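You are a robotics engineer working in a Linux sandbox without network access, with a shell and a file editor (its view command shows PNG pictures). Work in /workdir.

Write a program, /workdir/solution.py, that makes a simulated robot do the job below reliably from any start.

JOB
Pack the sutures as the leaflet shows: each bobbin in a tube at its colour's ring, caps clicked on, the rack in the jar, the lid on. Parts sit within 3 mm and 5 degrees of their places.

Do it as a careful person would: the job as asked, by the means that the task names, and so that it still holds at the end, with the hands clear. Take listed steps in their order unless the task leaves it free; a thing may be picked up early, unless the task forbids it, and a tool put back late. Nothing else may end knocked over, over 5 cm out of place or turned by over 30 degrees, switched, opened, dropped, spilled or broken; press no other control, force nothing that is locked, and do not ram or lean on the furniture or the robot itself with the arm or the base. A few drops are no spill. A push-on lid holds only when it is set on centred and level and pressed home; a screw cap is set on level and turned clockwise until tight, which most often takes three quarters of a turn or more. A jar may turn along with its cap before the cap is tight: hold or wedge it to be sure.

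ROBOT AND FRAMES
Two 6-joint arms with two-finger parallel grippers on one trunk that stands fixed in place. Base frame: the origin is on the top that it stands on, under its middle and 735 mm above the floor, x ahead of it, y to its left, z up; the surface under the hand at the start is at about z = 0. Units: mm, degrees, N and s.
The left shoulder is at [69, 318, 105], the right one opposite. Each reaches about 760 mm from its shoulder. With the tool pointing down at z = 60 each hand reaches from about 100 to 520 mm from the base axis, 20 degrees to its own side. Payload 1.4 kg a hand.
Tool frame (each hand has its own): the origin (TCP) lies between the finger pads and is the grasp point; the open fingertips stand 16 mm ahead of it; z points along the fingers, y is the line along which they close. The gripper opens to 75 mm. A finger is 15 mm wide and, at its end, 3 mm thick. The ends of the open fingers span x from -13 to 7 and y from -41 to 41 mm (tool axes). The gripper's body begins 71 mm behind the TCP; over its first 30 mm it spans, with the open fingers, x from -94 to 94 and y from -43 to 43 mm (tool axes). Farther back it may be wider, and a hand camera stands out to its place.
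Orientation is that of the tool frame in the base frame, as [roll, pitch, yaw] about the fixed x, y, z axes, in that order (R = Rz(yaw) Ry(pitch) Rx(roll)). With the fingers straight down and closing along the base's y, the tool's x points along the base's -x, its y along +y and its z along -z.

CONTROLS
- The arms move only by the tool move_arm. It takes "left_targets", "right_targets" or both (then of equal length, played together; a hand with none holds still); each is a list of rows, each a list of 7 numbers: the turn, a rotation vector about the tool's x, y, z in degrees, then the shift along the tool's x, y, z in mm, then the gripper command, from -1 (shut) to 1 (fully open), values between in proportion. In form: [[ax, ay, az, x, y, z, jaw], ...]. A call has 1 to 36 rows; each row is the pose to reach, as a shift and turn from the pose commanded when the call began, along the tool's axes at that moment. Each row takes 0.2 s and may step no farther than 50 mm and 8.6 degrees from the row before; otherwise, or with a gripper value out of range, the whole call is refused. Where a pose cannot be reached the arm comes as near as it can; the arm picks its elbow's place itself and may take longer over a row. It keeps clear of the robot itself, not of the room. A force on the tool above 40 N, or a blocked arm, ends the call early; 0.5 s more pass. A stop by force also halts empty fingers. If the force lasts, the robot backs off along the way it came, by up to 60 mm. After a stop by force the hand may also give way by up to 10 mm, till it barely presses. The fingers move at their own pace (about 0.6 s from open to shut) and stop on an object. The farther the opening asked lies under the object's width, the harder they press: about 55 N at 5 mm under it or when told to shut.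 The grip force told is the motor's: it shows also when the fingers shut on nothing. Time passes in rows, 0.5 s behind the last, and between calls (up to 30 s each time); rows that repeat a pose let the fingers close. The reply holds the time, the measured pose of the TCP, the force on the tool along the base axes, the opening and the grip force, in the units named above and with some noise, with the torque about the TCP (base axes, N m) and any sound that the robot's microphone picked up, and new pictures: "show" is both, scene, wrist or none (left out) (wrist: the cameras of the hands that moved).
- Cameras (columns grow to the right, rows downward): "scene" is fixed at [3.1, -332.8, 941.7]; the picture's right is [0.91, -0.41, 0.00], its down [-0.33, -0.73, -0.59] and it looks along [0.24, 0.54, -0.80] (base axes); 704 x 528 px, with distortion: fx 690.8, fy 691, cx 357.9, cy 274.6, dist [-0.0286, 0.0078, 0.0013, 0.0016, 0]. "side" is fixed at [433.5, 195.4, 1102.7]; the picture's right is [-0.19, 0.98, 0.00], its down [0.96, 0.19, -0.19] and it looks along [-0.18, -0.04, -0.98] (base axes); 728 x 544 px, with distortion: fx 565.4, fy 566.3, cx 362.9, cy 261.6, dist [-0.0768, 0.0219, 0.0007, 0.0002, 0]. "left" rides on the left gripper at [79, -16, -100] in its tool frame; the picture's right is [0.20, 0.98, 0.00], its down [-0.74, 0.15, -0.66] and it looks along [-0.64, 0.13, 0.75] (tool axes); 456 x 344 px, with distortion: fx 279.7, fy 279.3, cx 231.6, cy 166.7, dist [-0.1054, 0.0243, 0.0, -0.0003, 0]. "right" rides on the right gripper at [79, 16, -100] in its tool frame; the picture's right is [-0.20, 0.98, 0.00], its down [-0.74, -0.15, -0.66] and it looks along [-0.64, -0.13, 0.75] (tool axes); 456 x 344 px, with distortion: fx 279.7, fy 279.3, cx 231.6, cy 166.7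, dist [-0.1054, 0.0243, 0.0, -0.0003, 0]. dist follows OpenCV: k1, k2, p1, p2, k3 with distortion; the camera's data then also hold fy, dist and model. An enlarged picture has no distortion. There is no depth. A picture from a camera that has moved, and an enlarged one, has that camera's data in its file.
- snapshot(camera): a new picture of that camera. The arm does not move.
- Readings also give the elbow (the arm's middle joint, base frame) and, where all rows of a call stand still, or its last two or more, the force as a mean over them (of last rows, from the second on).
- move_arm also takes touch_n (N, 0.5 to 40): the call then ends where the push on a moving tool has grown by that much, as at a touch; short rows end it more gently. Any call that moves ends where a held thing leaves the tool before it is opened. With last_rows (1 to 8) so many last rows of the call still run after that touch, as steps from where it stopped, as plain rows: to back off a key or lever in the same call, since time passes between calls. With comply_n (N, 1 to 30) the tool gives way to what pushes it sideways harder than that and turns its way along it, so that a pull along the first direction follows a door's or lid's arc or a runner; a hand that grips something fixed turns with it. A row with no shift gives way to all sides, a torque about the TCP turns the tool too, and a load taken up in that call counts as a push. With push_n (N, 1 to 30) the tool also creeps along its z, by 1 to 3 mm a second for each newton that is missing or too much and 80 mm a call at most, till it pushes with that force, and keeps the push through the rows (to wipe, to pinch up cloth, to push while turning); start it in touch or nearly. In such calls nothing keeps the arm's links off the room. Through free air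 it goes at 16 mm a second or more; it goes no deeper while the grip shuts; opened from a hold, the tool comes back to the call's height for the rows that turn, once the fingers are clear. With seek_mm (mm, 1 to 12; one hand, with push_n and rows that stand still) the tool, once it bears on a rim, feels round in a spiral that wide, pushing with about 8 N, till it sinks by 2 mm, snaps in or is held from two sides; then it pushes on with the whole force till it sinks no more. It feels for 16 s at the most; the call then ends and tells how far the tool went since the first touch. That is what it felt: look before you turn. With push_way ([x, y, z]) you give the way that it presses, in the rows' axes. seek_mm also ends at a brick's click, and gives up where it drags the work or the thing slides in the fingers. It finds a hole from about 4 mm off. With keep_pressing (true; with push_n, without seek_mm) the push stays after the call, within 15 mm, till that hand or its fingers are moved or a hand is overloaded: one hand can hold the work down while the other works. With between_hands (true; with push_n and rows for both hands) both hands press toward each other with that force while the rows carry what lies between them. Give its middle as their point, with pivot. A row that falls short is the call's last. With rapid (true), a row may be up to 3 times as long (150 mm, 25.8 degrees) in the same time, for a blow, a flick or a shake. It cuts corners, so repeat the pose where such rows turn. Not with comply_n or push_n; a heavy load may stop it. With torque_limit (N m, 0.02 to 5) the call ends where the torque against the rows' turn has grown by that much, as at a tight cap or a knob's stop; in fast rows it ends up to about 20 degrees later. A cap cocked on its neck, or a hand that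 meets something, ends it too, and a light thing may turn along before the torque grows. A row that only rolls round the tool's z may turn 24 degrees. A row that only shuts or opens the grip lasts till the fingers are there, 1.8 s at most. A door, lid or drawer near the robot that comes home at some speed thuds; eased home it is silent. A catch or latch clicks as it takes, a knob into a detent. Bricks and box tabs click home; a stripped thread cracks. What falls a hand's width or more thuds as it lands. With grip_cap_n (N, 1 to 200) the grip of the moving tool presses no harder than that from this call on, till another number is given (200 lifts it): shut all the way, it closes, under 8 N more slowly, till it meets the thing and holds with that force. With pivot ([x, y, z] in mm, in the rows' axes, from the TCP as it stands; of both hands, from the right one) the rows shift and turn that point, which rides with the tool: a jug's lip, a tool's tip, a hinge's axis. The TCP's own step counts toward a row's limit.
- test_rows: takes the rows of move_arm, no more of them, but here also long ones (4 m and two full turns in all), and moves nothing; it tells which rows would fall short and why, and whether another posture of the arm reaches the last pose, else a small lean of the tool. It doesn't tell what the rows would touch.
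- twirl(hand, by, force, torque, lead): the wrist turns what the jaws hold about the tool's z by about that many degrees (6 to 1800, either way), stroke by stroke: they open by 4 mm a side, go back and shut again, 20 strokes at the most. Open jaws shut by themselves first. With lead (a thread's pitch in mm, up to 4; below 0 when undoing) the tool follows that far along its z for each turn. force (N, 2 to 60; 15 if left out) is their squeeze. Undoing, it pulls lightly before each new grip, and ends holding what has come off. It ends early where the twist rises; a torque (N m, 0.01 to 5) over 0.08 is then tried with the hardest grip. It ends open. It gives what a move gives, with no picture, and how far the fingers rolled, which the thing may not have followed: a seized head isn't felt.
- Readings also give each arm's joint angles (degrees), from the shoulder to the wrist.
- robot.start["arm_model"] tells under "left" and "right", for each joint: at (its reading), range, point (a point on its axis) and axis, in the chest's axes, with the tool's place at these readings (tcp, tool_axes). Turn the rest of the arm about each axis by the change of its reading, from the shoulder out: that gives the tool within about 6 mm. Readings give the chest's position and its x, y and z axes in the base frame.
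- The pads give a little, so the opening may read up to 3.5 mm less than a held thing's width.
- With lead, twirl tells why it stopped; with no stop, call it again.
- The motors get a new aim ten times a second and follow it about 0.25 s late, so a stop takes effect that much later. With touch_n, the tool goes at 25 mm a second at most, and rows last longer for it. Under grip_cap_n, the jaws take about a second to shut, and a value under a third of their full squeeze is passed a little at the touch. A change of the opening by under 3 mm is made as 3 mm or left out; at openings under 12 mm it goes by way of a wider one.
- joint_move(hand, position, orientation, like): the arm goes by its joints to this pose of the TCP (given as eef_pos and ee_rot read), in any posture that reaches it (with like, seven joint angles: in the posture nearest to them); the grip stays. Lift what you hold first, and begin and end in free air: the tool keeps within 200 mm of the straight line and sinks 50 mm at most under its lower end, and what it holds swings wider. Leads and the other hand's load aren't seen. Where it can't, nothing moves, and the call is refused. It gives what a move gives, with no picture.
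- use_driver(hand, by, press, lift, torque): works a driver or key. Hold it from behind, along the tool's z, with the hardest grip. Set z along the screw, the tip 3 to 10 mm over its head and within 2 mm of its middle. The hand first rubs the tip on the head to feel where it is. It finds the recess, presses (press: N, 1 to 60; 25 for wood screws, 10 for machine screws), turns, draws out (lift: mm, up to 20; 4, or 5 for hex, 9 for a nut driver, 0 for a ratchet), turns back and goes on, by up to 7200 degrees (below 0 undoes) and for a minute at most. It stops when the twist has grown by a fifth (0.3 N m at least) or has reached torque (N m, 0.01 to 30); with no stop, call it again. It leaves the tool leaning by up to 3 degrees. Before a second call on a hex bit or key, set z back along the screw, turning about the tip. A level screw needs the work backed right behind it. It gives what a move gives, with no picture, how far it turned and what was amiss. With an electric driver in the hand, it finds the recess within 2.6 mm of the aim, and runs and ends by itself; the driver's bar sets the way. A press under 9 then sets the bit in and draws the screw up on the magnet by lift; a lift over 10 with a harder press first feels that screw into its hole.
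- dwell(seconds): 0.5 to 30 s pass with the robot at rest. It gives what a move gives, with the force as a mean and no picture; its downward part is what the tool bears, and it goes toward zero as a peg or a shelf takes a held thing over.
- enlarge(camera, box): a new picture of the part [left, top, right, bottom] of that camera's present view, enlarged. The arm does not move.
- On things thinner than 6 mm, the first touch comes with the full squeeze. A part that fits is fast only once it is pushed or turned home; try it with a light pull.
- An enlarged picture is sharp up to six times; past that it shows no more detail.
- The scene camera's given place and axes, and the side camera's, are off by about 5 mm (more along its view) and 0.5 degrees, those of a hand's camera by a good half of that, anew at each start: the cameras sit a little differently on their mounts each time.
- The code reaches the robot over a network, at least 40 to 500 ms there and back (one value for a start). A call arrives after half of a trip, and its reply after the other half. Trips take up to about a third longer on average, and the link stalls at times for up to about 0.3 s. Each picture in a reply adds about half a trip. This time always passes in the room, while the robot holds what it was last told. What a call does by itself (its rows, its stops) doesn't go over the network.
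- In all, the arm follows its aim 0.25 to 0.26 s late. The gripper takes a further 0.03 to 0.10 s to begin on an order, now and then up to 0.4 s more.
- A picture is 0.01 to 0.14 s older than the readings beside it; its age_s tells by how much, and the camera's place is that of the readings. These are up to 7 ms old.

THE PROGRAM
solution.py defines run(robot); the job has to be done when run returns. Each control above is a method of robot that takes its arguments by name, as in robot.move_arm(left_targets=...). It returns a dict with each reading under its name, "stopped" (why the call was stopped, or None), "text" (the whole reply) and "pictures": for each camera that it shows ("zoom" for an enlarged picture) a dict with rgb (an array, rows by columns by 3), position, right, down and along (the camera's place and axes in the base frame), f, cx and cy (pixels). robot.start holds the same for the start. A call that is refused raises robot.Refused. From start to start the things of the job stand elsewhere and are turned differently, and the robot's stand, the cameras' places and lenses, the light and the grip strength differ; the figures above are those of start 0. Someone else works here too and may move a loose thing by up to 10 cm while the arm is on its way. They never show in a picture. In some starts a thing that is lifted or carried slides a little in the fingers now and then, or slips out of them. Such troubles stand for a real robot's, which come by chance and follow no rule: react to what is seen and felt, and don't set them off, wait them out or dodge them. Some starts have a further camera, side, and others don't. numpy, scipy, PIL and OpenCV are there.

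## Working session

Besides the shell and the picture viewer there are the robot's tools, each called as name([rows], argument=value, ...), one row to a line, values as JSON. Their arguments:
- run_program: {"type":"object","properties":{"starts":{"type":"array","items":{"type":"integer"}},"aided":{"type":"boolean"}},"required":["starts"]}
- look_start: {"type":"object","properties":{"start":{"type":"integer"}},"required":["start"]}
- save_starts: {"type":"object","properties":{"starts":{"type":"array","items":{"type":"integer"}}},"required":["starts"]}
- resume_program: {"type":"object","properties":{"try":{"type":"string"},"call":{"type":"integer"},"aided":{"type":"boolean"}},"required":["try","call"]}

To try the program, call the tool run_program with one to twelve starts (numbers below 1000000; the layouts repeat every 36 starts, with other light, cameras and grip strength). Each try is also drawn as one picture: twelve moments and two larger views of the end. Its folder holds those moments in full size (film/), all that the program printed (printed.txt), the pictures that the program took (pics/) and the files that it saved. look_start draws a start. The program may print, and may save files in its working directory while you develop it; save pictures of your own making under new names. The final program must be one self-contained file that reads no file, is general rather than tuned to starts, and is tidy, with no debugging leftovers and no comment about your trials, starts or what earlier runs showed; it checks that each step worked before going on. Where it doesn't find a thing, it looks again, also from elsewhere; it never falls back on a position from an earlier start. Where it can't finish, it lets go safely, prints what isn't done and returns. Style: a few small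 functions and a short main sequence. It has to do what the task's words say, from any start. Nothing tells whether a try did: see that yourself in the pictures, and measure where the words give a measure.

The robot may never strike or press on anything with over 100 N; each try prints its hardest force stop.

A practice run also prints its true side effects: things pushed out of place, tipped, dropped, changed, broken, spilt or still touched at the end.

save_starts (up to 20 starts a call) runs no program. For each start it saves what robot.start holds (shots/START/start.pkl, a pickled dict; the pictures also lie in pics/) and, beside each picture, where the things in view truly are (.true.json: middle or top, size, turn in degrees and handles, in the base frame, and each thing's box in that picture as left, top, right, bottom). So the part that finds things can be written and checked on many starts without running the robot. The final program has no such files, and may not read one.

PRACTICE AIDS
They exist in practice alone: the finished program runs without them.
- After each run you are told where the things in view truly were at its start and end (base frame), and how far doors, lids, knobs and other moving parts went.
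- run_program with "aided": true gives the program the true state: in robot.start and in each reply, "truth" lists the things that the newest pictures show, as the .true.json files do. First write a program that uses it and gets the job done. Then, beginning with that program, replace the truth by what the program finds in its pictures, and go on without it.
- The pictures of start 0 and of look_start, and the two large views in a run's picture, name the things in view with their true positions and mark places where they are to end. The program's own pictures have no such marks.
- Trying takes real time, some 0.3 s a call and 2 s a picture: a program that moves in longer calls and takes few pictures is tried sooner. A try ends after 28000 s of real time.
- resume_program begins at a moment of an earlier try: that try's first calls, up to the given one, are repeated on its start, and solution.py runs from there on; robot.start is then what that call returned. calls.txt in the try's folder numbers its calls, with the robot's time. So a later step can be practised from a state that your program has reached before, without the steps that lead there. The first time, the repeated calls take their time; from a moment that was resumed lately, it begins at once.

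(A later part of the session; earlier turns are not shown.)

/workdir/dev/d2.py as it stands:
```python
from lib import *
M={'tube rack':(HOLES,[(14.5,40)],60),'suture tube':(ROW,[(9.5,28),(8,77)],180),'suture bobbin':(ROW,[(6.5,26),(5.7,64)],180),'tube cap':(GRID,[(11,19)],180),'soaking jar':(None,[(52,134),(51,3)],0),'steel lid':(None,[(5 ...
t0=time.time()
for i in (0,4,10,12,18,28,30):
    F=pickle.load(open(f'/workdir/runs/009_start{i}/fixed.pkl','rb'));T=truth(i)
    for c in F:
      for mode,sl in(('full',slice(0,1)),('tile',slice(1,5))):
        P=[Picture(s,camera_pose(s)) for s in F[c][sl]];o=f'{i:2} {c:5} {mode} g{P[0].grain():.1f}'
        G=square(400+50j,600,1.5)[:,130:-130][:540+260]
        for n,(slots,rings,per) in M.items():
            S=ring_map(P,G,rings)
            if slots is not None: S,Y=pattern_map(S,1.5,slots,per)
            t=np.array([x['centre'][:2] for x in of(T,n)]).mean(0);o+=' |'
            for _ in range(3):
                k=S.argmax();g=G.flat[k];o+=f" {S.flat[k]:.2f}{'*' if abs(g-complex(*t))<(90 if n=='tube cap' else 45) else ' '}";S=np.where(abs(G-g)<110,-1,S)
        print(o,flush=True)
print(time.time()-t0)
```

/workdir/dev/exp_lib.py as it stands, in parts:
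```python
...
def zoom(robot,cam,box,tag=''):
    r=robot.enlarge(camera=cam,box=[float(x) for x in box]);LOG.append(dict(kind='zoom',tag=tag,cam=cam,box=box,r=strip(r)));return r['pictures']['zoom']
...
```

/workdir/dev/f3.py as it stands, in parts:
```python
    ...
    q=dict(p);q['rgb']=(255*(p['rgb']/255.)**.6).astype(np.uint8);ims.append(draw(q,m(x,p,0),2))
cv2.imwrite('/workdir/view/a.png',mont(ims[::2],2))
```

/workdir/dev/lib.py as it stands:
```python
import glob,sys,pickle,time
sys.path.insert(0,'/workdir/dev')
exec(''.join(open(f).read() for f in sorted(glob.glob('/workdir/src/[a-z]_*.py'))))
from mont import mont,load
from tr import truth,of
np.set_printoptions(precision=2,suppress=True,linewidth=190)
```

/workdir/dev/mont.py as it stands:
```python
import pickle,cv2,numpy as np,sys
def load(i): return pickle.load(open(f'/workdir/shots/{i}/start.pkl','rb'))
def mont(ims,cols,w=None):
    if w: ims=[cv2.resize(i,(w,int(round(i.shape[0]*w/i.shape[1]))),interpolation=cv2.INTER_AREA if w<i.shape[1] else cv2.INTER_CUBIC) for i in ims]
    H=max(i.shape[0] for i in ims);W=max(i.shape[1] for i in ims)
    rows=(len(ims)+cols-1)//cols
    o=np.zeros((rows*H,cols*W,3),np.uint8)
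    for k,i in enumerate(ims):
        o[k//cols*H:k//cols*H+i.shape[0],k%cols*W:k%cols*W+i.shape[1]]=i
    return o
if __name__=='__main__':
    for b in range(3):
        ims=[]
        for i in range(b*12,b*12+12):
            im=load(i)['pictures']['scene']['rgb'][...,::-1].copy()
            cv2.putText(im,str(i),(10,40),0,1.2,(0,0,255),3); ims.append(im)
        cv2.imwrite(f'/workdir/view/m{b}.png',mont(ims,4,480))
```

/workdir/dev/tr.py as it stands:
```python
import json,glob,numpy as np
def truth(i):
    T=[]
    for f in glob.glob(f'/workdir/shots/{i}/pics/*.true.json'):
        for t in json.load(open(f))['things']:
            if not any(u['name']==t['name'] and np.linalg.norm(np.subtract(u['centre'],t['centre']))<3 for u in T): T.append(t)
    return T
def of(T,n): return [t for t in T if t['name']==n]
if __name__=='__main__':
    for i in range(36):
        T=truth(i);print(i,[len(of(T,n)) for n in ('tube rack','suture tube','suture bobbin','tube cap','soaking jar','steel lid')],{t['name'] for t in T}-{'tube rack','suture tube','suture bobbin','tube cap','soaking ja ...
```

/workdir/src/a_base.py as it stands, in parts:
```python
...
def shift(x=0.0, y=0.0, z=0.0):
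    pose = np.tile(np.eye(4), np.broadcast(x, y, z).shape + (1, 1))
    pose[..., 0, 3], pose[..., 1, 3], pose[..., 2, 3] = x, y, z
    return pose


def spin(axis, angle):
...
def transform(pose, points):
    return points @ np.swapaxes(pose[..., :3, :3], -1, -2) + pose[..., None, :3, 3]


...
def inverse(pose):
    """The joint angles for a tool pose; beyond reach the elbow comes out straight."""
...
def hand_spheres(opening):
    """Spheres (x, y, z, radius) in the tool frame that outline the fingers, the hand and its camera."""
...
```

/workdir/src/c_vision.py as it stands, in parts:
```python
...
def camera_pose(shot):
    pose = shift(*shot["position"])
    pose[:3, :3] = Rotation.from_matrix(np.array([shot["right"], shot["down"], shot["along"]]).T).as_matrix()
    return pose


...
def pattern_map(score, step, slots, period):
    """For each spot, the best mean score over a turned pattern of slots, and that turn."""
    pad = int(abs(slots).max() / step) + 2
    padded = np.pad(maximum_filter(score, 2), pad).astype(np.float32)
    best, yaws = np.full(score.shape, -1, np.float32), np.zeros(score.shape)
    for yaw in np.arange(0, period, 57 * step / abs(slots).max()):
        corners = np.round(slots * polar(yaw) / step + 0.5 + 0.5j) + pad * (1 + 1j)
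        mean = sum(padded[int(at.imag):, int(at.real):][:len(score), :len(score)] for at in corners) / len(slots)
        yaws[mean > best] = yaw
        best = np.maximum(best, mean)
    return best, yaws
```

View /workdir/start0/pics/000_scene.png

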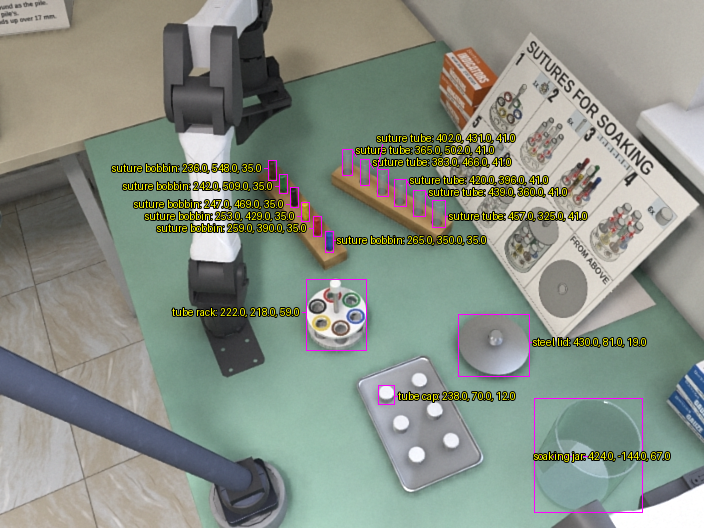

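View /workdir/start0/pics/000_side.png

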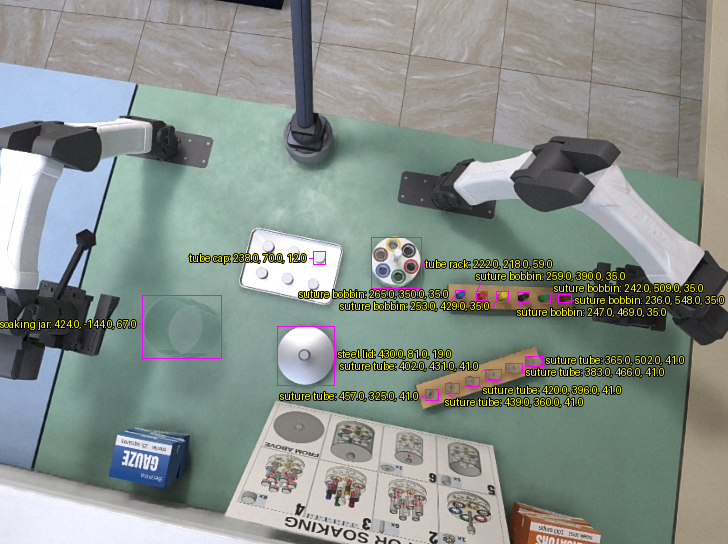

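```bash
cd /workdir && sed -i 's/\[:len(score), :len(score)\]/[:score.shape[0], :score.shape[1]]/' src/c_vision.py && cd dev && timeout 550 python d2.py
```

```text
 0 scene full g1.6 | 0.87* 0.32  0.31  | 0.53* 0.31  0.30  | 0.68* 0.38  0.37  | 0.98* 0.41  0.32  | 0.73* 0.40  0.33  | 0.78* 0.59  0.41 
 0 scene tile g1.2 | 0.90* 0.35  0.29  | 0.66* 0.37  0.32  | 0.72* 0.39  0.39  | 0.97* 0.42  0.35  | 0.78* 0.42  0.32  | 0.85* 0.66  0.47 
 0 side  full g2.0 | 0.87* 0.31  0.31  | 0.53* 0.31  0.29  | 0.68* 0.41  0.38  | 0.53* 0.36  0.35  | 0.63* 0.59  0.42  | 0.92* 0.61  0.43 
 0 side  tile g1.6 | 0.91* 0.31  0.30  | 0.61* 0.36  0.30  | 0.71* 0.44  0.41  | 0.67* 0.40  0.37  | 0.71* 0.66  0.42  | 0.94* 0.63  0.45 
 4 scene full g1.7 | 0.87* 0.37  0.30  | 0.37* 0.27  0.24  | 0.57* 0.33  0.32  | 0.48* 0.39  0.31  | 0.39  0.39* 0.38  | 0.77* 0.46  0.37 
 4 scene tile g1.2 | 0.92* 0.42  0.30  | 0.51* 0.27  0.26  | 0.63* 0.35  0.34  | 0.50* 0.42  0.33  | 0.48* 0.47  0.39  | 0.86* 0.47  0.37 
 4 side  full g2.0 | 0.90* 0.30  0.29  | 0.50* 0.30  0.28  | 0.63* 0.37  0.33  | 0.61* 0.40  0.36  | 0.62* 0.55  0.44  | 0.89* 0.59  0.40 
 4 side  tile g2.1 | 0.92* 0.30  0.29  | 0.58* 0.32  0.32  | 0.66* 0.41  0.36  | 0.70* 0.38  0.37  | 0.70* 0.58  0.42  | 0.92* 0.63  0.46 
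10 scene full g2.6 | 0.83* 0.33  0.26  | 0.47* 0.28  0.27  | 0.57* 0.32  0.32  | 0.85* 0.44* 0.36  | 0.40  0.37  0.25  | 0.77* 0.35  0.31 
10 scene tile g1.9 | 0.92* 0.33  0.25  | 0.52* 0.30  0.30  | 0.60* 0.35  0.34  | 0.86* 0.46* 0.37  | 0.46  0.40  0.35* | 0.84* 0.40  0.32 
10 side  full g1.7 | 0.82* 0.32  0.32  | 0.44* 0.33  0.29  | 0.51  0.35  0.33  | 0.95* 0.36  0.35  | 0.62* 0.36  0.35  | 0.75* 0.65  0.51 
10 side  tile g1.2 | 0.90* 0.34  0.32  | 0.59* 0.37  0.36  | 0.58  0.37  0.35  | 0.95* 0.40  0.37  | 0.71* 0.49  0.37  | 0.84* 0.72  0.62 
12 scene full g1.7 | 0.82* 0.34  0.30  | 0.35* 0.26  0.25  | 0.50* 0.33  0.27  | 0.98* 0.40  0.32  | 0.53* 0.36  0.35  | 0.71* 0.59  0.41 
12 scene tile g1.5 | 0.89* 0.34  0.34  | 0.49* 0.28  0.26  | 0.60* 0.35  0.34  | 0.98* 0.37  0.34  | 0.66* 0.44  0.34  | 0.83* 0.61  0.45 
12 side  full g2.1 | 0.78* 0.31  0.31  | 0.44* 0.38  0.29  | 0.54* 0.34  0.29  | 0.55* 0.40  0.37  | 0.47  0.42* 0.34  | 0.71* 0.66  0.54 
12 side  tile g1.5 | 0.90* 0.35  0.31  | 0.52* 0.39  0.30  | 0.63* 0.36  0.35  | 0.62* 0.40  0.37  | 0.54* 0.43  0.37  | 0.84* 0.69  0.50 
18 scene full g1.5 | 0.33* 0.33  0.29  | 0.32  0.24  0.24  | 0.57* 0.32  0.31  | 0.38  0.31  0.30  | 0.30  0.26  0.26  | 0.34  0.34  0.32 
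18 scene tile g0.9 | 0.41* 0.33  0.27  | 0.43* 0.31  0.24  | 0.63* 0.36  0.32  | 0.37  0.31  0.30  | 0.29  0.28  0.25  | 0.35  0.34  0.33 
18 side  full g1.7 | 0.90* 0.34  0.29  | 0.44* 0.26  0.25  | 0.62* 0.38  0.38  | 0.93* 0.37  0.36  | 0.54* 0.37  0.36  | 0.73* 0.68  0.55 
18 side  tile g1.3 | 0.93* 0.36  0.33  | 0.53* 0.32  0.29  | 0.66* 0.41  0.41  | 0.92* 0.37  0.33  | 0.64* 0.46  0.37  | 0.84* 0.77  0.49 
28 scene full g1.3 | 0.80* 0.28  0.26  | 0.30  0.29  0.29  | 0.59* 0.33  0.33  | 0.81* 0.39  0.37  | 0.44* 0.43  0.33  | 0.41  0.39  0.39 
28 scene tile g0.9 | 0.90* 0.29  0.27  | 0.36* 0.32  0.30  | 0.63* 0.36  0.34  | 0.81* 0.42  0.39  | 0.48* 0.43  0.33  | 0.46  0.43  0.42 
28 side  full g2.0 | 0.90* 0.33  0.33  | 0.42* 0.33  0.28  | 0.65* 0.36  0.33  | 0.90* 0.34  0.33  | 0.72* 0.40  0.37  | 0.69* 0.65  0.52 
28 side  tile g1.6 | 0.93* 0.34  0.33  | 0.51* 0.35  0.29  | 0.70* 0.39  0.36  | 0.90* 0.38  0.33  | 0.77* 0.47  0.43  | 0.78* 0.69  0.48 
30 scene full g1.6 | 0.90* 0.33  0.29  | 0.70* 0.38  0.38  | 0.61* 0.38  0.36  | 0.67* 0.40  0.35  | 0.62* 0.46  0.32  | 0.81* 0.49  0.44 
30 scene tile g0.9 | 0.92* 0.38  0.34  | 0.76* 0.43  0.39  | 0.62* 0.39  0.36  | 0.78* 0.43  0.37  | 0.74* 0.49  0.34  | 0.88* 0.59  0.46 
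30 side  full g1.6 | 0.85* 0.32  0.31  | 0.44* 0.42  0.27  | 0.70* 0.41  0.38  | 0.50* 0.37  0.37  | 0.64* 0.48  0.42  | 0.91* 0.56  0.52 
30 side  tile g1.0 | 0.89* 0.31  0.31  | 0.50* 0.42  0.27  | 0.70* 0.43  0.39  | 0.66* 0.38  0.37  | 0.71* 0.47  0.43  | 0.92* 0.65  0.58 
63.7019419670105
```

```bash
cd /workdir/dev && cat > s1.py <<'E'
from lib import *
for st in (0,12):
    try: D=pickle.load(open(f'/workdir/runs/009_start{st}/tests.pkl','rb'))
    except Exception as e: print(e);continue
    import collections
    print(st,collections.Counter([str(r['text'])[:60] for T,r in D]).most_common(5))
D=pickle.load(open(f'/workdir/runs/009_start0/tests.pkl','rb'))
for T,r in D[:6]: print(r)
E
python s1.py
```

```text
0 [('every row is in reach', 297), ('left hand would fall short: row 1 (row 1: the arm would meet', 103)]
12 [('every row is in reach', 296), ('left hand would fall short: row 1 (row 1: the arm would meet', 104)]
{'stopped': None, 'text': 'every row is in reach', 'every row is in reach': ''}
{'stopped': None, 'text': 'every row is in reach', 'every row is in reach': ''}
{'stopped': None, 'text': 'every row is in reach', 'every row is in reach': ''}
{'stopped': None, 'text': "left hand would fall short: row 1 (row 1: the arm would meet the robot's body; short by 37.0 mm and 2.0 degrees; another posture of the arm reaches the last pose)", 'left hand would fall short': "row 1 (row 1: the arm would meet the robot's body; short by 37.0 mm and 2.0 degrees; another posture of the arm reaches the last pose)"}
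{'stopped': None, 'text': "left hand would fall short: row 1 (row 1: the arm would meet the robot's body; short by 8.0 mm and 1.0 degrees; no clear posture reaches the last pose from here)", 'left hand would fall short': "row 1 (row 1: the arm would meet the robot's body; short by 8.0 mm and 1.0 degrees; no clear posture reaches the last pose from here)"}
{'stopped': None, 'text': 'every row is in reach', 'every row is in reach': ''}
```

```bash
cd /workdir/dev && cat > s2.py <<'E'
from lib import *
ims=[]
for i in (4,10,18,28,12,30):
    F=pickle.load(open(f'/workdir/runs/009_start{i}/fixed.pkl','rb'))
    im=F['scene'][0]['rgb'][...,::-1].copy();cv2.putText(im,str(i),(10,40),0,1.2,(0,0,255),3);ims.append(im);print(im.shape,F['scene'][0]['position'],F['scene'][0]['along'],F['side'][0]['position'])
cv2.imwrite('/workdir/view/a.png',mont(ims,3,640))
n=0
for i in list(range(48))+[50,60,63,66,1001,1002,1003]:
    try: S=load(i)
    except: continue
    if 'side' not in S['pictures']: print('no side',i)
E
python s2.py
```

```text
(525, 704, 3) [-124.2 -439.2  851.6] [ 0.33  0.62 -0.71] [ 507.8   33.6 1070.1]
(525, 704, 3) [463.3 885.9 643.8] [-0.34 -0.71 -0.62] [ -94.2 -318.8 1380.5]
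(525, 704, 3) [-248.2 -789.8  948.6] [ 0.38  0.71 -0.6 ] [  19.2 -134.2 1069.5]
(525, 704, 3) [-268.5 -463.4  667.7] [ 0.58  0.63 -0.52] [  42.7  -74.6 1070.3]
(525, 704, 3) [  64.1 -400.2  905.3] [ 0.22  0.56 -0.8 ] [  83.3  365.5 1078.7]
(525, 704, 3) [-313.5  159.8  776.9] [ 0.64 -0.35 -0.69] [ 100.9  130.1 1416.2]
```

View /workdir/view/a.png

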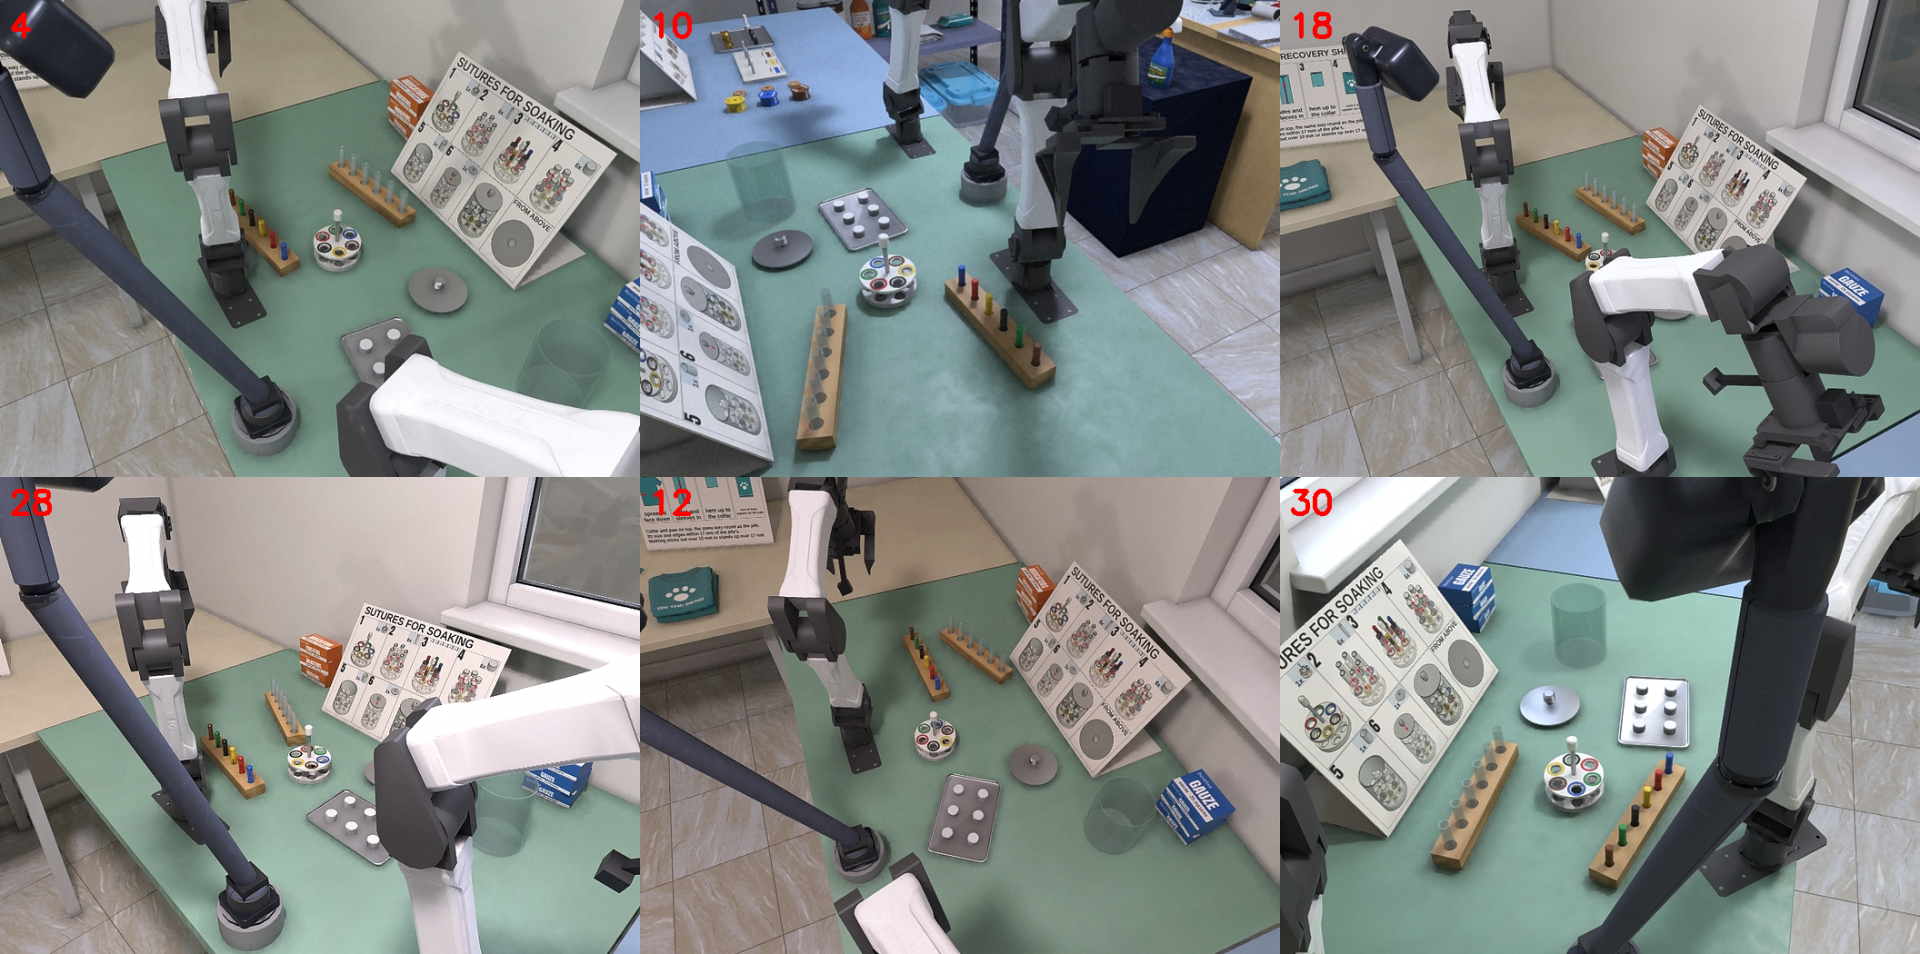

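```bash
cd /workdir/dev && cat > s3.py <<'E'
from lib import *
D=pickle.load(open(f'/workdir/runs/009_start0/tests.pkl','rb'))+pickle.load(open(f'/workdir/runs/009_start12/tests.pkl','rb'))[:0]
T=np.array([d[0] for d in D]);ok=np.array(['every' in d[1]['text'] for d in D])
base=shift(60,300,105);L=inv(base)@T;q=inverse(L)
H=hand_spheres(75)
P=transform(L,H[:,:3]);r=np.hypot(P[...,0],P[...,1])-H[:,3]
sh=spin(2,q[:,0])@shift(20,0,0)@spin(1,q[:,1])
U=transform(inv(sh)@L,H[:,:3])
du=(np.hypot(np.hypot(U[...,0],U[...,1]),np.maximum(0,np.maximum(-U[...,2],U[...,2]-264)))-H[:,3]).min(1)
for top in (0,30,60,100,150,400):
    db=(np.hypot(np.hypot(P[...,0],P[...,1]),np.maximum(0,P[...,2]-top))-H[:,3]).min(1)
    print(top,'bad max',np.sort(db[~ok])[-8:],'ok min',np.sort(db[ok])[:8], 'ok lost',(db[ok]<db[~ok].max()).sum())
db=(np.hypot(np.hypot(P[...,0],P[...,1]),np.maximum(0,P[...,2]-0))-H[:,3]).min(1)
d=np.minimum(db,du)
print('bad',np.sort(d[~ok])[-12:],'ok',np.sort(d[ok])[:12])
for i in np.argsort(-d*~ok)[:12]: print(q[i].round(),round(db[i]),round(du[i]),L[i,:3,3].round(),D[i][1]['text'][60:120])
print()
for i in np.argsort(d+1000*~ok)[:12]: print(q[i].round(),round(db[i]),round(du[i]),L[i,:3,3].round())
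L6=pickle.load(open('/workdir/runs/006_start1/log.pkl','rb'));print(type(L6),len(L6))
import glob
for f in sorted(glob.glob('/workdir/runs/006_start1/pics/*zoom.png'))[:4]: print(f,cv2.imread(f).shape)
E
python s3.py
```

```text
0 bad max [63.61 64.99 65.25 68.58 68.99 69.53 75.53 83.69] ok min [32.76 42.55 42.75 43.05 44.5  49.15 50.88 51.06] ok lost 51
30 bad max [61.18 61.88 63.2  63.44 64.99 65.06 68.99 83.69] ok min [23.91 24.89 27.62 31.48 34.07 35.06 35.93 39.04] ok lost 74
60 bad max [61.18 61.88 63.1  63.44 64.99 65.06 68.99 83.69] ok min [10.06 11.72 16.9  18.4  20.36 20.57 23.05 24.14] ok lost 87
100 bad max [56.79 61.18 63.1  63.44 64.99 65.06 68.99 83.69] ok min [-6.49 -5.   -1.46  5.63 11.24 16.9  19.14 20.57] ok lost 92
150 bad max [56.79 61.18 63.1  63.44 64.99 65.06 68.99 83.69] ok min [-9.7  -5.26 -1.46  5.63  8.78 11.24 16.9  19.14] ok lost 92
400 bad max [56.79 61.18 63.1  63.44 64.99 65.06 68.99 83.69] ok min [-9.7  -5.26 -1.46  5.63  8.78 11.24 16.9  19.14] ok lost 92
bad [42.35 43.1  43.32 45.19 45.49 45.87 46.46 48.92 49.41 51.22 55.41 72.22] ok [19.95 24.65 24.78 26.67 28.26 28.84 30.35 31.82 33.19 36.33 36.67 38.51]
[ 85. -21. 147.  57.   9. -70.] 84 72 [ 78. 125. -79.]  the robot's body; short by 17.0 mm and 7.0 degrees; no clea
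[  5. -33. 147.  66.  11.  92.] 69 55 [124.  23. -71.]  the robot's body; short by 9.0 mm and 3.0 degrees; no clear
[ -14.  -32.  147.   69.  -18. -103.] 65 51 [120. -20. -72.]  the robot's body; short by 15.0 mm and 5.0 degrees; no clea
[ 47. -40. 138.  73.   6.  35.] 69 49 [ 65.  80. -17.]  the robot's body; short by 37.0 mm and 2.0 degrees; another
[-56.  -5. 137.  58.  -4.  22.] 70 49 [ 98. -95. -84.]  the robot's body; short by 12.0 mm and 3.0 degrees; no clea
[-53. -28. 148.  37.   9.  21.] 63 46 [ 108. -163.  -76.]  the robot's body; short by 55.0 mm and 13.0 degrees; no cle
[ -79.  -27.  153.   67.  -42. -109.] 50 46 [ 97. -79. -83.]  the robot's body; short by 39.0 mm and 4.0 degrees; no clea
[ 68. -41. 151.  57.  20.  56.] 65 45 [ 70. 111. -69.]  the robot's body; short by 115.0 mm and 4.0 degrees; anothe
[ 99. -33. 145.  71.  38.  94.] 61 45 [ 48. 127. -47.]  the robot's body; short by 36.0 mm and 2.0 degrees; no clea
[-11. -16. 137.  60.  -1.  22.] 64 43 [141.  -9. -61.]  the robot's body; short by 14.0 mm and 2.0 degrees; no clea
[ 27. -29. 151.  34.   9.  19.] 57 43 [177.  76. -84.]  the robot's body; short by 34.0 mm and 1.0 degrees; no clea
[-30. -23. 126.  87.  -6.  30.] 62 42 [ 98. -12.  18.]  the robot's body; short by 6.0 mm and 2.0 degrees; no clear

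[  6. -44. 145.  54. -12. -24.] 33 20 [151.  31. -31.]
[-63. -34. 133.  72.  -1.  -9.] 64 25 [  51. -105.   -5.]
[-39. -17. 141.  53.  -1. -13.] 43 25 [109. -99. -78.]
[-49. -34. 146.  49.  -9. -24.] 43 27 [ 113. -118.  -58.]
[ 60. -41. 129.  81.   2.  10.] 87 28 [44. 81. 24.]
[-31. -43. 140.  64.  -9. -25.] 43 29 [119. -62. -16.]
[  9. -46. 138.  62. -11. -21.] 45 30 [143.  41.   4.]
[  9. -34. 136.  60.  -3.  -9.] 51 32 [156.  27. -14.]
[-17. -46. 129.  79.  -5. -14.] 81 33 [ 98. -26.  33.]
[-35. -22. 132.  69.   0.  14.] 71 36 [113. -68. -25.]
[  3. -17. 145.  60.   4. -27.] 51 37 [100. -28. -82.]
[ 51. -38. 144.  58. -11. -34.] 49 39 [ 84. 113. -45.]
<class 'list'> 44
/workdir/runs/006_start1/pics/003_zoom.png (347, 456, 3)
/workdir/runs/006_start1/pics/005_zoom.png (347, 456, 3)
/workdir/runs/006_start1/pics/007_zoom.png (347, 456, 3)
/workdir/runs/006_start1/pics/008_zoom.png (347, 456, 3)
```

```bash
cd /workdir/dev && cat > s4.py <<'E'
from lib import *
for i in range(36):
    T=truth(i);c=lambda n:[complex(*t['centre'][:2]) for t in of(T,n)]
    rack=c('tube rack')[0];L,R=60+300j,60-300j
    W=L if abs(rack-L)<abs(rack-R) else R
    f=lambda n,B=W:' '.join(f'{d:.0f}' for d in sorted(abs(np.array(c(n))-B)))
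    J=min((L,R),key=lambda b:abs(c('soaking jar')[0]-b))
    print(i,'L' if W==L else 'R','rack',f('tube rack'),'| bob',f('suture bobbin'),'| tub',f('suture tube').split()[::5],'cap',f('tube cap'),'| jar arm','L' if J==L else 'R','rack',f('tube rack',J),'jar',f('soaking jar',J),'lid',f('steel lid',J),'other: jar',f('soaking jar',L+R-J),'lid',f('steel lid',L+R-J))
E
python s4.py
cat > s5.py <<'E'
from lib import *
D=pickle.load(open(f'/workdir/runs/009_start0/tests.pkl','rb'))
T=np.array([d[0] for d in D]);ok=np.array(['every' in d[1]['text'] for d in D])
base=shift(60,300,105);L=inv(base)@T;q=inverse(L)
sh=spin(2,q[:,0])@shift(20,0,0)@spin(1,q[:,1])
U=inv(sh)@L
from scipy.optimize import minimize
def model(p):
    S=p[:16].reshape(4,4);P=transform(L,S[:,:3]);V=transform(U,S[:,:3])
    db=np.hypot(np.hypot(P[...,0],P[...,1]),np.maximum(0,P[...,2]-p[16]))-S[:,3]-p[17]
    du=np.hypot(np.hypot(V[...,0],V[...,1]),np.maximum(0,np.maximum(-V[...,2],V[...,2]-264)))-S[:,3]-p[18]
    return np.minimum(db,du).min(1)
p0=np.array([79,-16,-100,30, 60,0,-80,35, -60,0,-80,35, 0,0,0,15, 0,45,35.])
def loss(p):
    d=model(p)*np.where(ok,1,-1);return np.log1p(np.exp(-d/4)).sum()+((p-p0)**2).sum()/2/30**2
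r=minimize(loss,p0,method='Powell');r=minimize(loss,r.x);d=model(r.x)
print(r.fun,r.x.round(),((d>0)!=ok).sum(),np.sort(d[~ok])[-8:],np.sort(d[ok])[:8])
E
python s5.py
```

```text
0 L rack 182 | bob 211 218 232 252 277 304 | tub ['363', '398'] cap 291 | jar arm R rack 543 jar 396 lid 531 other: jar 574 lid 430
1 L rack 328 | bob 171 190 215 244 275 309 | tub ['348', '411'] cap 225 | jar arm R rack 596 jar 452 lid 486 other: jar 589 lid 442
2 L rack 294 | bob 160 161 171 190 214 243 | tub ['304', '327'] cap 388 | jar arm R rack 461 jar 417 lid 466 other: jar 629 lid 500
3 L rack 247 | bob 205 209 209 220 238 260 | tub ['404', '428'] cap 311 | jar arm R rack 528 jar 439 lid 509 other: jar 612 lid 460
4 L rack 222 | bob 115 115 127 151 179 212 | tub ['387', '408'] cap 294 | jar arm R rack 617 jar 398 lid 523 other: jar 599 lid 396
5 L rack 287 | bob 227 236 250 270 295 321 | tub ['388', '411'] cap 404 | jar arm R rack 483 jar 396 lid 473 other: jar 664 lid 488
6 L rack 289 | bob 184 186 190 196 205 225 | tub ['387', '400'] cap 400 | jar arm R rack 477 jar 474 lid 481 other: jar 717 lid 486
7 L rack 243 | bob 190 191 197 200 212 216 | tub ['339', '360'] cap 307 | jar arm R rack 502 jar 412 lid 502 other: jar 584 lid 454
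8 L rack 211 | bob 141 175 212 249 287 326 | tub ['371', '426'] cap 261 | jar arm R rack 534 jar 396 lid 558 other: jar 571 lid 416
9 L rack 177 | bob 186 186 194 209 231 257 | tub ['314', '341'] cap 294 | jar arm R rack 521 jar 425 lid 520 other: jar 583 lid 371
10 L rack 248 | bob 120 126 127 147 173 202 | tub ['345', '432'] cap 321 | jar arm R rack 560 jar 412 lid 495 other: jar 570 lid 468
11 L rack 185 | bob 162 166 169 183 206 232 | tub ['253', '338'] cap 298 | jar arm R rack 502 jar 426 lid 463 other: jar 618 lid 399
12 L rack 189 | bob 232 244 262 285 311 339 | tub ['395', '410'] cap 287 | jar arm R rack 540 jar 471 lid 519 other: jar 609 lid 421
13 L rack 279 | bob 175 176 183 199 221 247 | tub ['401', '425'] cap 288 | jar arm R rack 541 jar 410 lid 483 other: jar 584 lid 448
14 R rack 379 | bob 165 180 203 230 260 294 | tub ['494', '508'] cap 381 | jar arm R rack 379 jar 658 lid 509 other: jar 895 lid 680
15 L rack 233 | bob 108 134 164 199 234 271 | tub ['329', '452'] cap 259 | jar arm R rack 541 jar 358 lid 610 other: jar 600 lid 383
16 L rack 277 | bob 142 146 148 161 183 211 | tub ['316', '387'] cap 381 | jar arm R rack 457 jar 414 lid 548 other: jar 653 lid 424
17 L rack 290 | bob 181 193 213 237 264 296 | tub ['367', '429'] cap 402 | jar arm R rack 491 jar 417 lid 555 other: jar 666 lid 435
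18 L rack 239 | bob 210 213 215 227 245 269 | tub ['390', '434'] cap 244 | jar arm R rack 585 jar 505 lid 480 other: jar 626 lid 382
19 L rack 253 | bob 216 226 242 263 289 318 | tub ['347', '437'] cap 276 | jar arm R rack 570 jar 459 lid 486 other: jar 599 lid 448
20 L rack 260 | bob 208 209 216 216 229 250 | tub ['354', '368'] cap 304 | jar arm R rack 504 jar 345 lid 480 other: jar 564 lid 453
21 L rack 380 | bob 194 198 208 226 248 275 | tub ['390', '413'] cap 271 | jar arm R rack 493 jar 339 lid 364 other: jar 696 lid 515
22 L rack 295 | bob 158 160 165 182 205 233 | tub ['306', '340'] cap 367 | jar arm R rack 515 jar 461 lid 458 other: jar 721 lid 510
23 L rack 330 | bob 213 213 220 220 234 254 | tub ['325', '360'] cap 274 | jar arm R rack 506 jar 459 lid 323 other: jar 702 lid 520
24 R rack 303 | bob 139 145 146 163 187 215 | tub ['335', '425'] cap 326 | jar arm R rack 303 jar 524 lid 444 other: jar 819 lid 584
25 L rack 258 | bob 154 189 226 263 302 340 | tub ['391', '437'] cap 324 | jar arm R rack 539 jar 460 lid 532 other: jar 593 lid 431
26 R rack 270 | bob 173 174 182 182 199 222 | tub ['441', '461'] cap 332 | jar arm R rack 270 jar 674 lid 515 other: jar 970 lid 763
27 R rack 359 | bob 252 253 258 261 273 290 | tub ['467', '485'] cap 301 | jar arm R rack 359 jar 579 lid 500 other: jar 803 lid 650
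28 L rack 272 | bob 134 135 149 170 198 229 | tub ['327', '469'] cap 285 | jar arm R rack 602 jar 414 lid 562 other: jar 592 lid 428
29 L rack 252 | bob 101 113 138 167 200 236 | tub ['321', '432'] cap 263 | jar arm R rack 590 jar 507 lid 504 other: jar 594 lid 412
30 R rack 307 | bob 183 183 191 192 207 230 | tub ['442', '457'] cap 283 | jar arm R rack 307 jar 568 lid 465 other: jar 818 lid 641
31 L rack 296 | bob 139 152 174 201 232 266 | tub ['375', '430'] cap 363 | jar arm R rack 474 jar 437 lid 530 other: jar 686 lid 441
32 L rack 269 | bob 243 245 247 253 258 268 | tub ['346', '387'] cap 400 | jar arm R rack 471 jar 503 lid 487 other: jar 664 lid 489
33 L rack 315 | bob 188 198 216 239 266 296 | tub ['401', '421'] cap 406 | jar arm R rack 490 jar 463 lid 474 other: jar 645 lid 487
34 L rack 265 | bob 231 232 240 254 273 297 | tub ['354', '415'] cap 272 | jar arm R rack 565 jar 470 lid 497 other: jar 577 lid 421
35 L rack 246 | bob 208 208 215 217 231 252 | tub ['350', '388'] cap 284 | jar arm R rack 576 jar 379 lid 529 other: jar 592 lid 422
35.35964683699708 [  74.  -17. -121.   27.   -9.   44.  -77.   32.  -17.  -23.  -52.   50.   -1.   -1.   -0.   14.   25.   46.   42.] 13 [-2.05  0.09  1.34  3.91  4.15  9.16  9.89 10.75] [-5.27 -4.49 -1.9  -1.25 -1.18 -0.03  1.7   2.16]
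```

```bash
cd /workdir/dev && cat > s6.py <<'E'
from lib import *
fs=sorted(glob.glob('/workdir/runs/006_start1/pics/*zoom.png'));print(len(fs))
ims=[]
for f in fs[:20]:
    im=cv2.imread(f);cv2.putText(im,f.split('/')[-1][:3],(5,20),0,.7,(0,0,255),2);ims.append(im)
cv2.imwrite('/workdir/view/a.png',mont(ims,5,400))
E
python s6.py; cat f3.py
```

```text
23
from f1 import *
SEG0=np.array([[(6.5,4.0,13),(6.5,7.4,-4)],[(6.5,8.4,-10),(6.5,13,-22)],[(-9,.3,11.5),(-29,.8,-11)],[(6,1.0,16),(6,2.2,16)]],float)
NS=(12,10,14,3)
def fing(w,S): return np.concatenate([line(a*[1,s,1]+[0,s*w/2,0],b*[1,s,1]+[0,s*w/2,0],n) for s in(1,-1) for (a,b),n in zip(S,NS)])
def shape(g):
    S=SEG0.copy();S[:3,:,:2]+=g[:12].reshape(3,2,2);S[3,:,2]+=g[12];S[3,:,0]+=g[13];return S
P=[]
for d in sorted(os.listdir('/workdir/shots'),key=int):
    try: s=load(int(d))
    except Exception: continue
    for h in('left','right'):
        pics=[(intool(s['pictures'][h],s,h),75.)]
        if d=='1' and h=='left':
            L=pickle.load(open('/workdir/runs/006_start1/log.pkl','rb'))
            pics+=[(intool(e['r']['pictures']['zoom'],L[i-1]['r'],'left'),L[i-1]['r']['left_opening']) for i,e in enumerate(L) if e['tag']=='jaw' and e['kind']=='zoom' and L[i-1]['r']['left_opening']>5]
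            for p,w in pics:
                p['position']=pics[0][0]['position']
        P.append((pics,d,h))
T=np.zeros((len(P),3));g=np.zeros(14)
for k,(pics,d,h) in enumerate(P):
    p=pics[0][0];sh,_=shift_search(p,fing(75,SEG0),16,1,1);c=np.array([0,0,10.]);T[k]=p['position']+ray(p,proj(p,c)+sh)*np.linalg.norm(c-p['position'])-c
for it,reach in enumerate((5,4,4,3,3,2,2,2,2)):
    n=14+3*len(P);N=np.zeros((n,n));b=np.zeros(n);Q=[]
    for k,(pics,d,h) in enumerate(P):
        x0=np.r_[g,T[k]];idx=np.r_[:14,14+3*k:17+3*k]
        for p,w in pics:
            m=lambda x:place(fing(w,shape(x[:14])),x[14:],np.eye(3))
            z=p['f']/280
            M=m(x0);u=proj(p,M[:,0]);t=proj(p,M[:,0]+.1*M[:,1])-u;t/=np.linalg.norm(t,axis=1,keepdims=True);nn=np.c_[t[:,1],-t[:,0]]
            _,j=fit([p],lambda x,pic,k:M,[0],[1e-3],reaches=(int(reach*max(1,z*.8)),));_,_,e,ok=j['info'][0]
            J=np.stack([((proj(p,m(x0+1e-3*v)[:,0])-u)*nn).sum(1)/1e-3 for v in np.eye(17)],1)
            wt=ok/(1+(e/(reach*z/2.5))**2)**2/.1*(3 if len(pics)>1 else 1)
            N[np.ix_(idx,idx)]+=(J.T*wt)@J;b[idx]+=(J.T*wt)@e;Q.append((np.sqrt(np.mean(e[abs(e)<1]**2)),(ok&(abs(e)<1)).mean(),k))
    pr=np.r_[np.full(14,1/1.5**2),np.full(n-14,1/2.5**2)];dx=np.linalg.solve(N+np.diag(pr),b-pr*np.r_[g,T.ravel()])
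    g+=dx[:14];T+=dx[14:].reshape(-1,3);Q=np.array(Q)
    print(it,g,T.mean(0),np.median(Q,0)[:2],Q[Q[:,2]==2,:2].ravel())
SEG=shape(g);print(repr(SEG.round(2)))
for k,(pics,d,h) in enumerate(P):
    if d in('1','2','6','13','24'): print(d,h,T[k])
print([(P[int(q[2])][1:],q[1].round(2)) for q in Q if q[1]<.8])
ims=[]
for p,w in P[2][0][1:]:
    M=fing(w,SEG);m=lambda x,pic,k:place(M,x,np.eye(3))
    x,j=fit([p],m,T[2],[5]*3,reaches=(5,3,3));print(x,j['rms'],j['frac'],j['sd'])
    q=dict(p);q['rgb']=(255*(p['rgb']/255.)**.6).astype(np.uint8);ims.append(draw(q,m(x,p,0),2))
cv2.imwrite('/workdir/view/a.png',mont(ims[::2],2))
```

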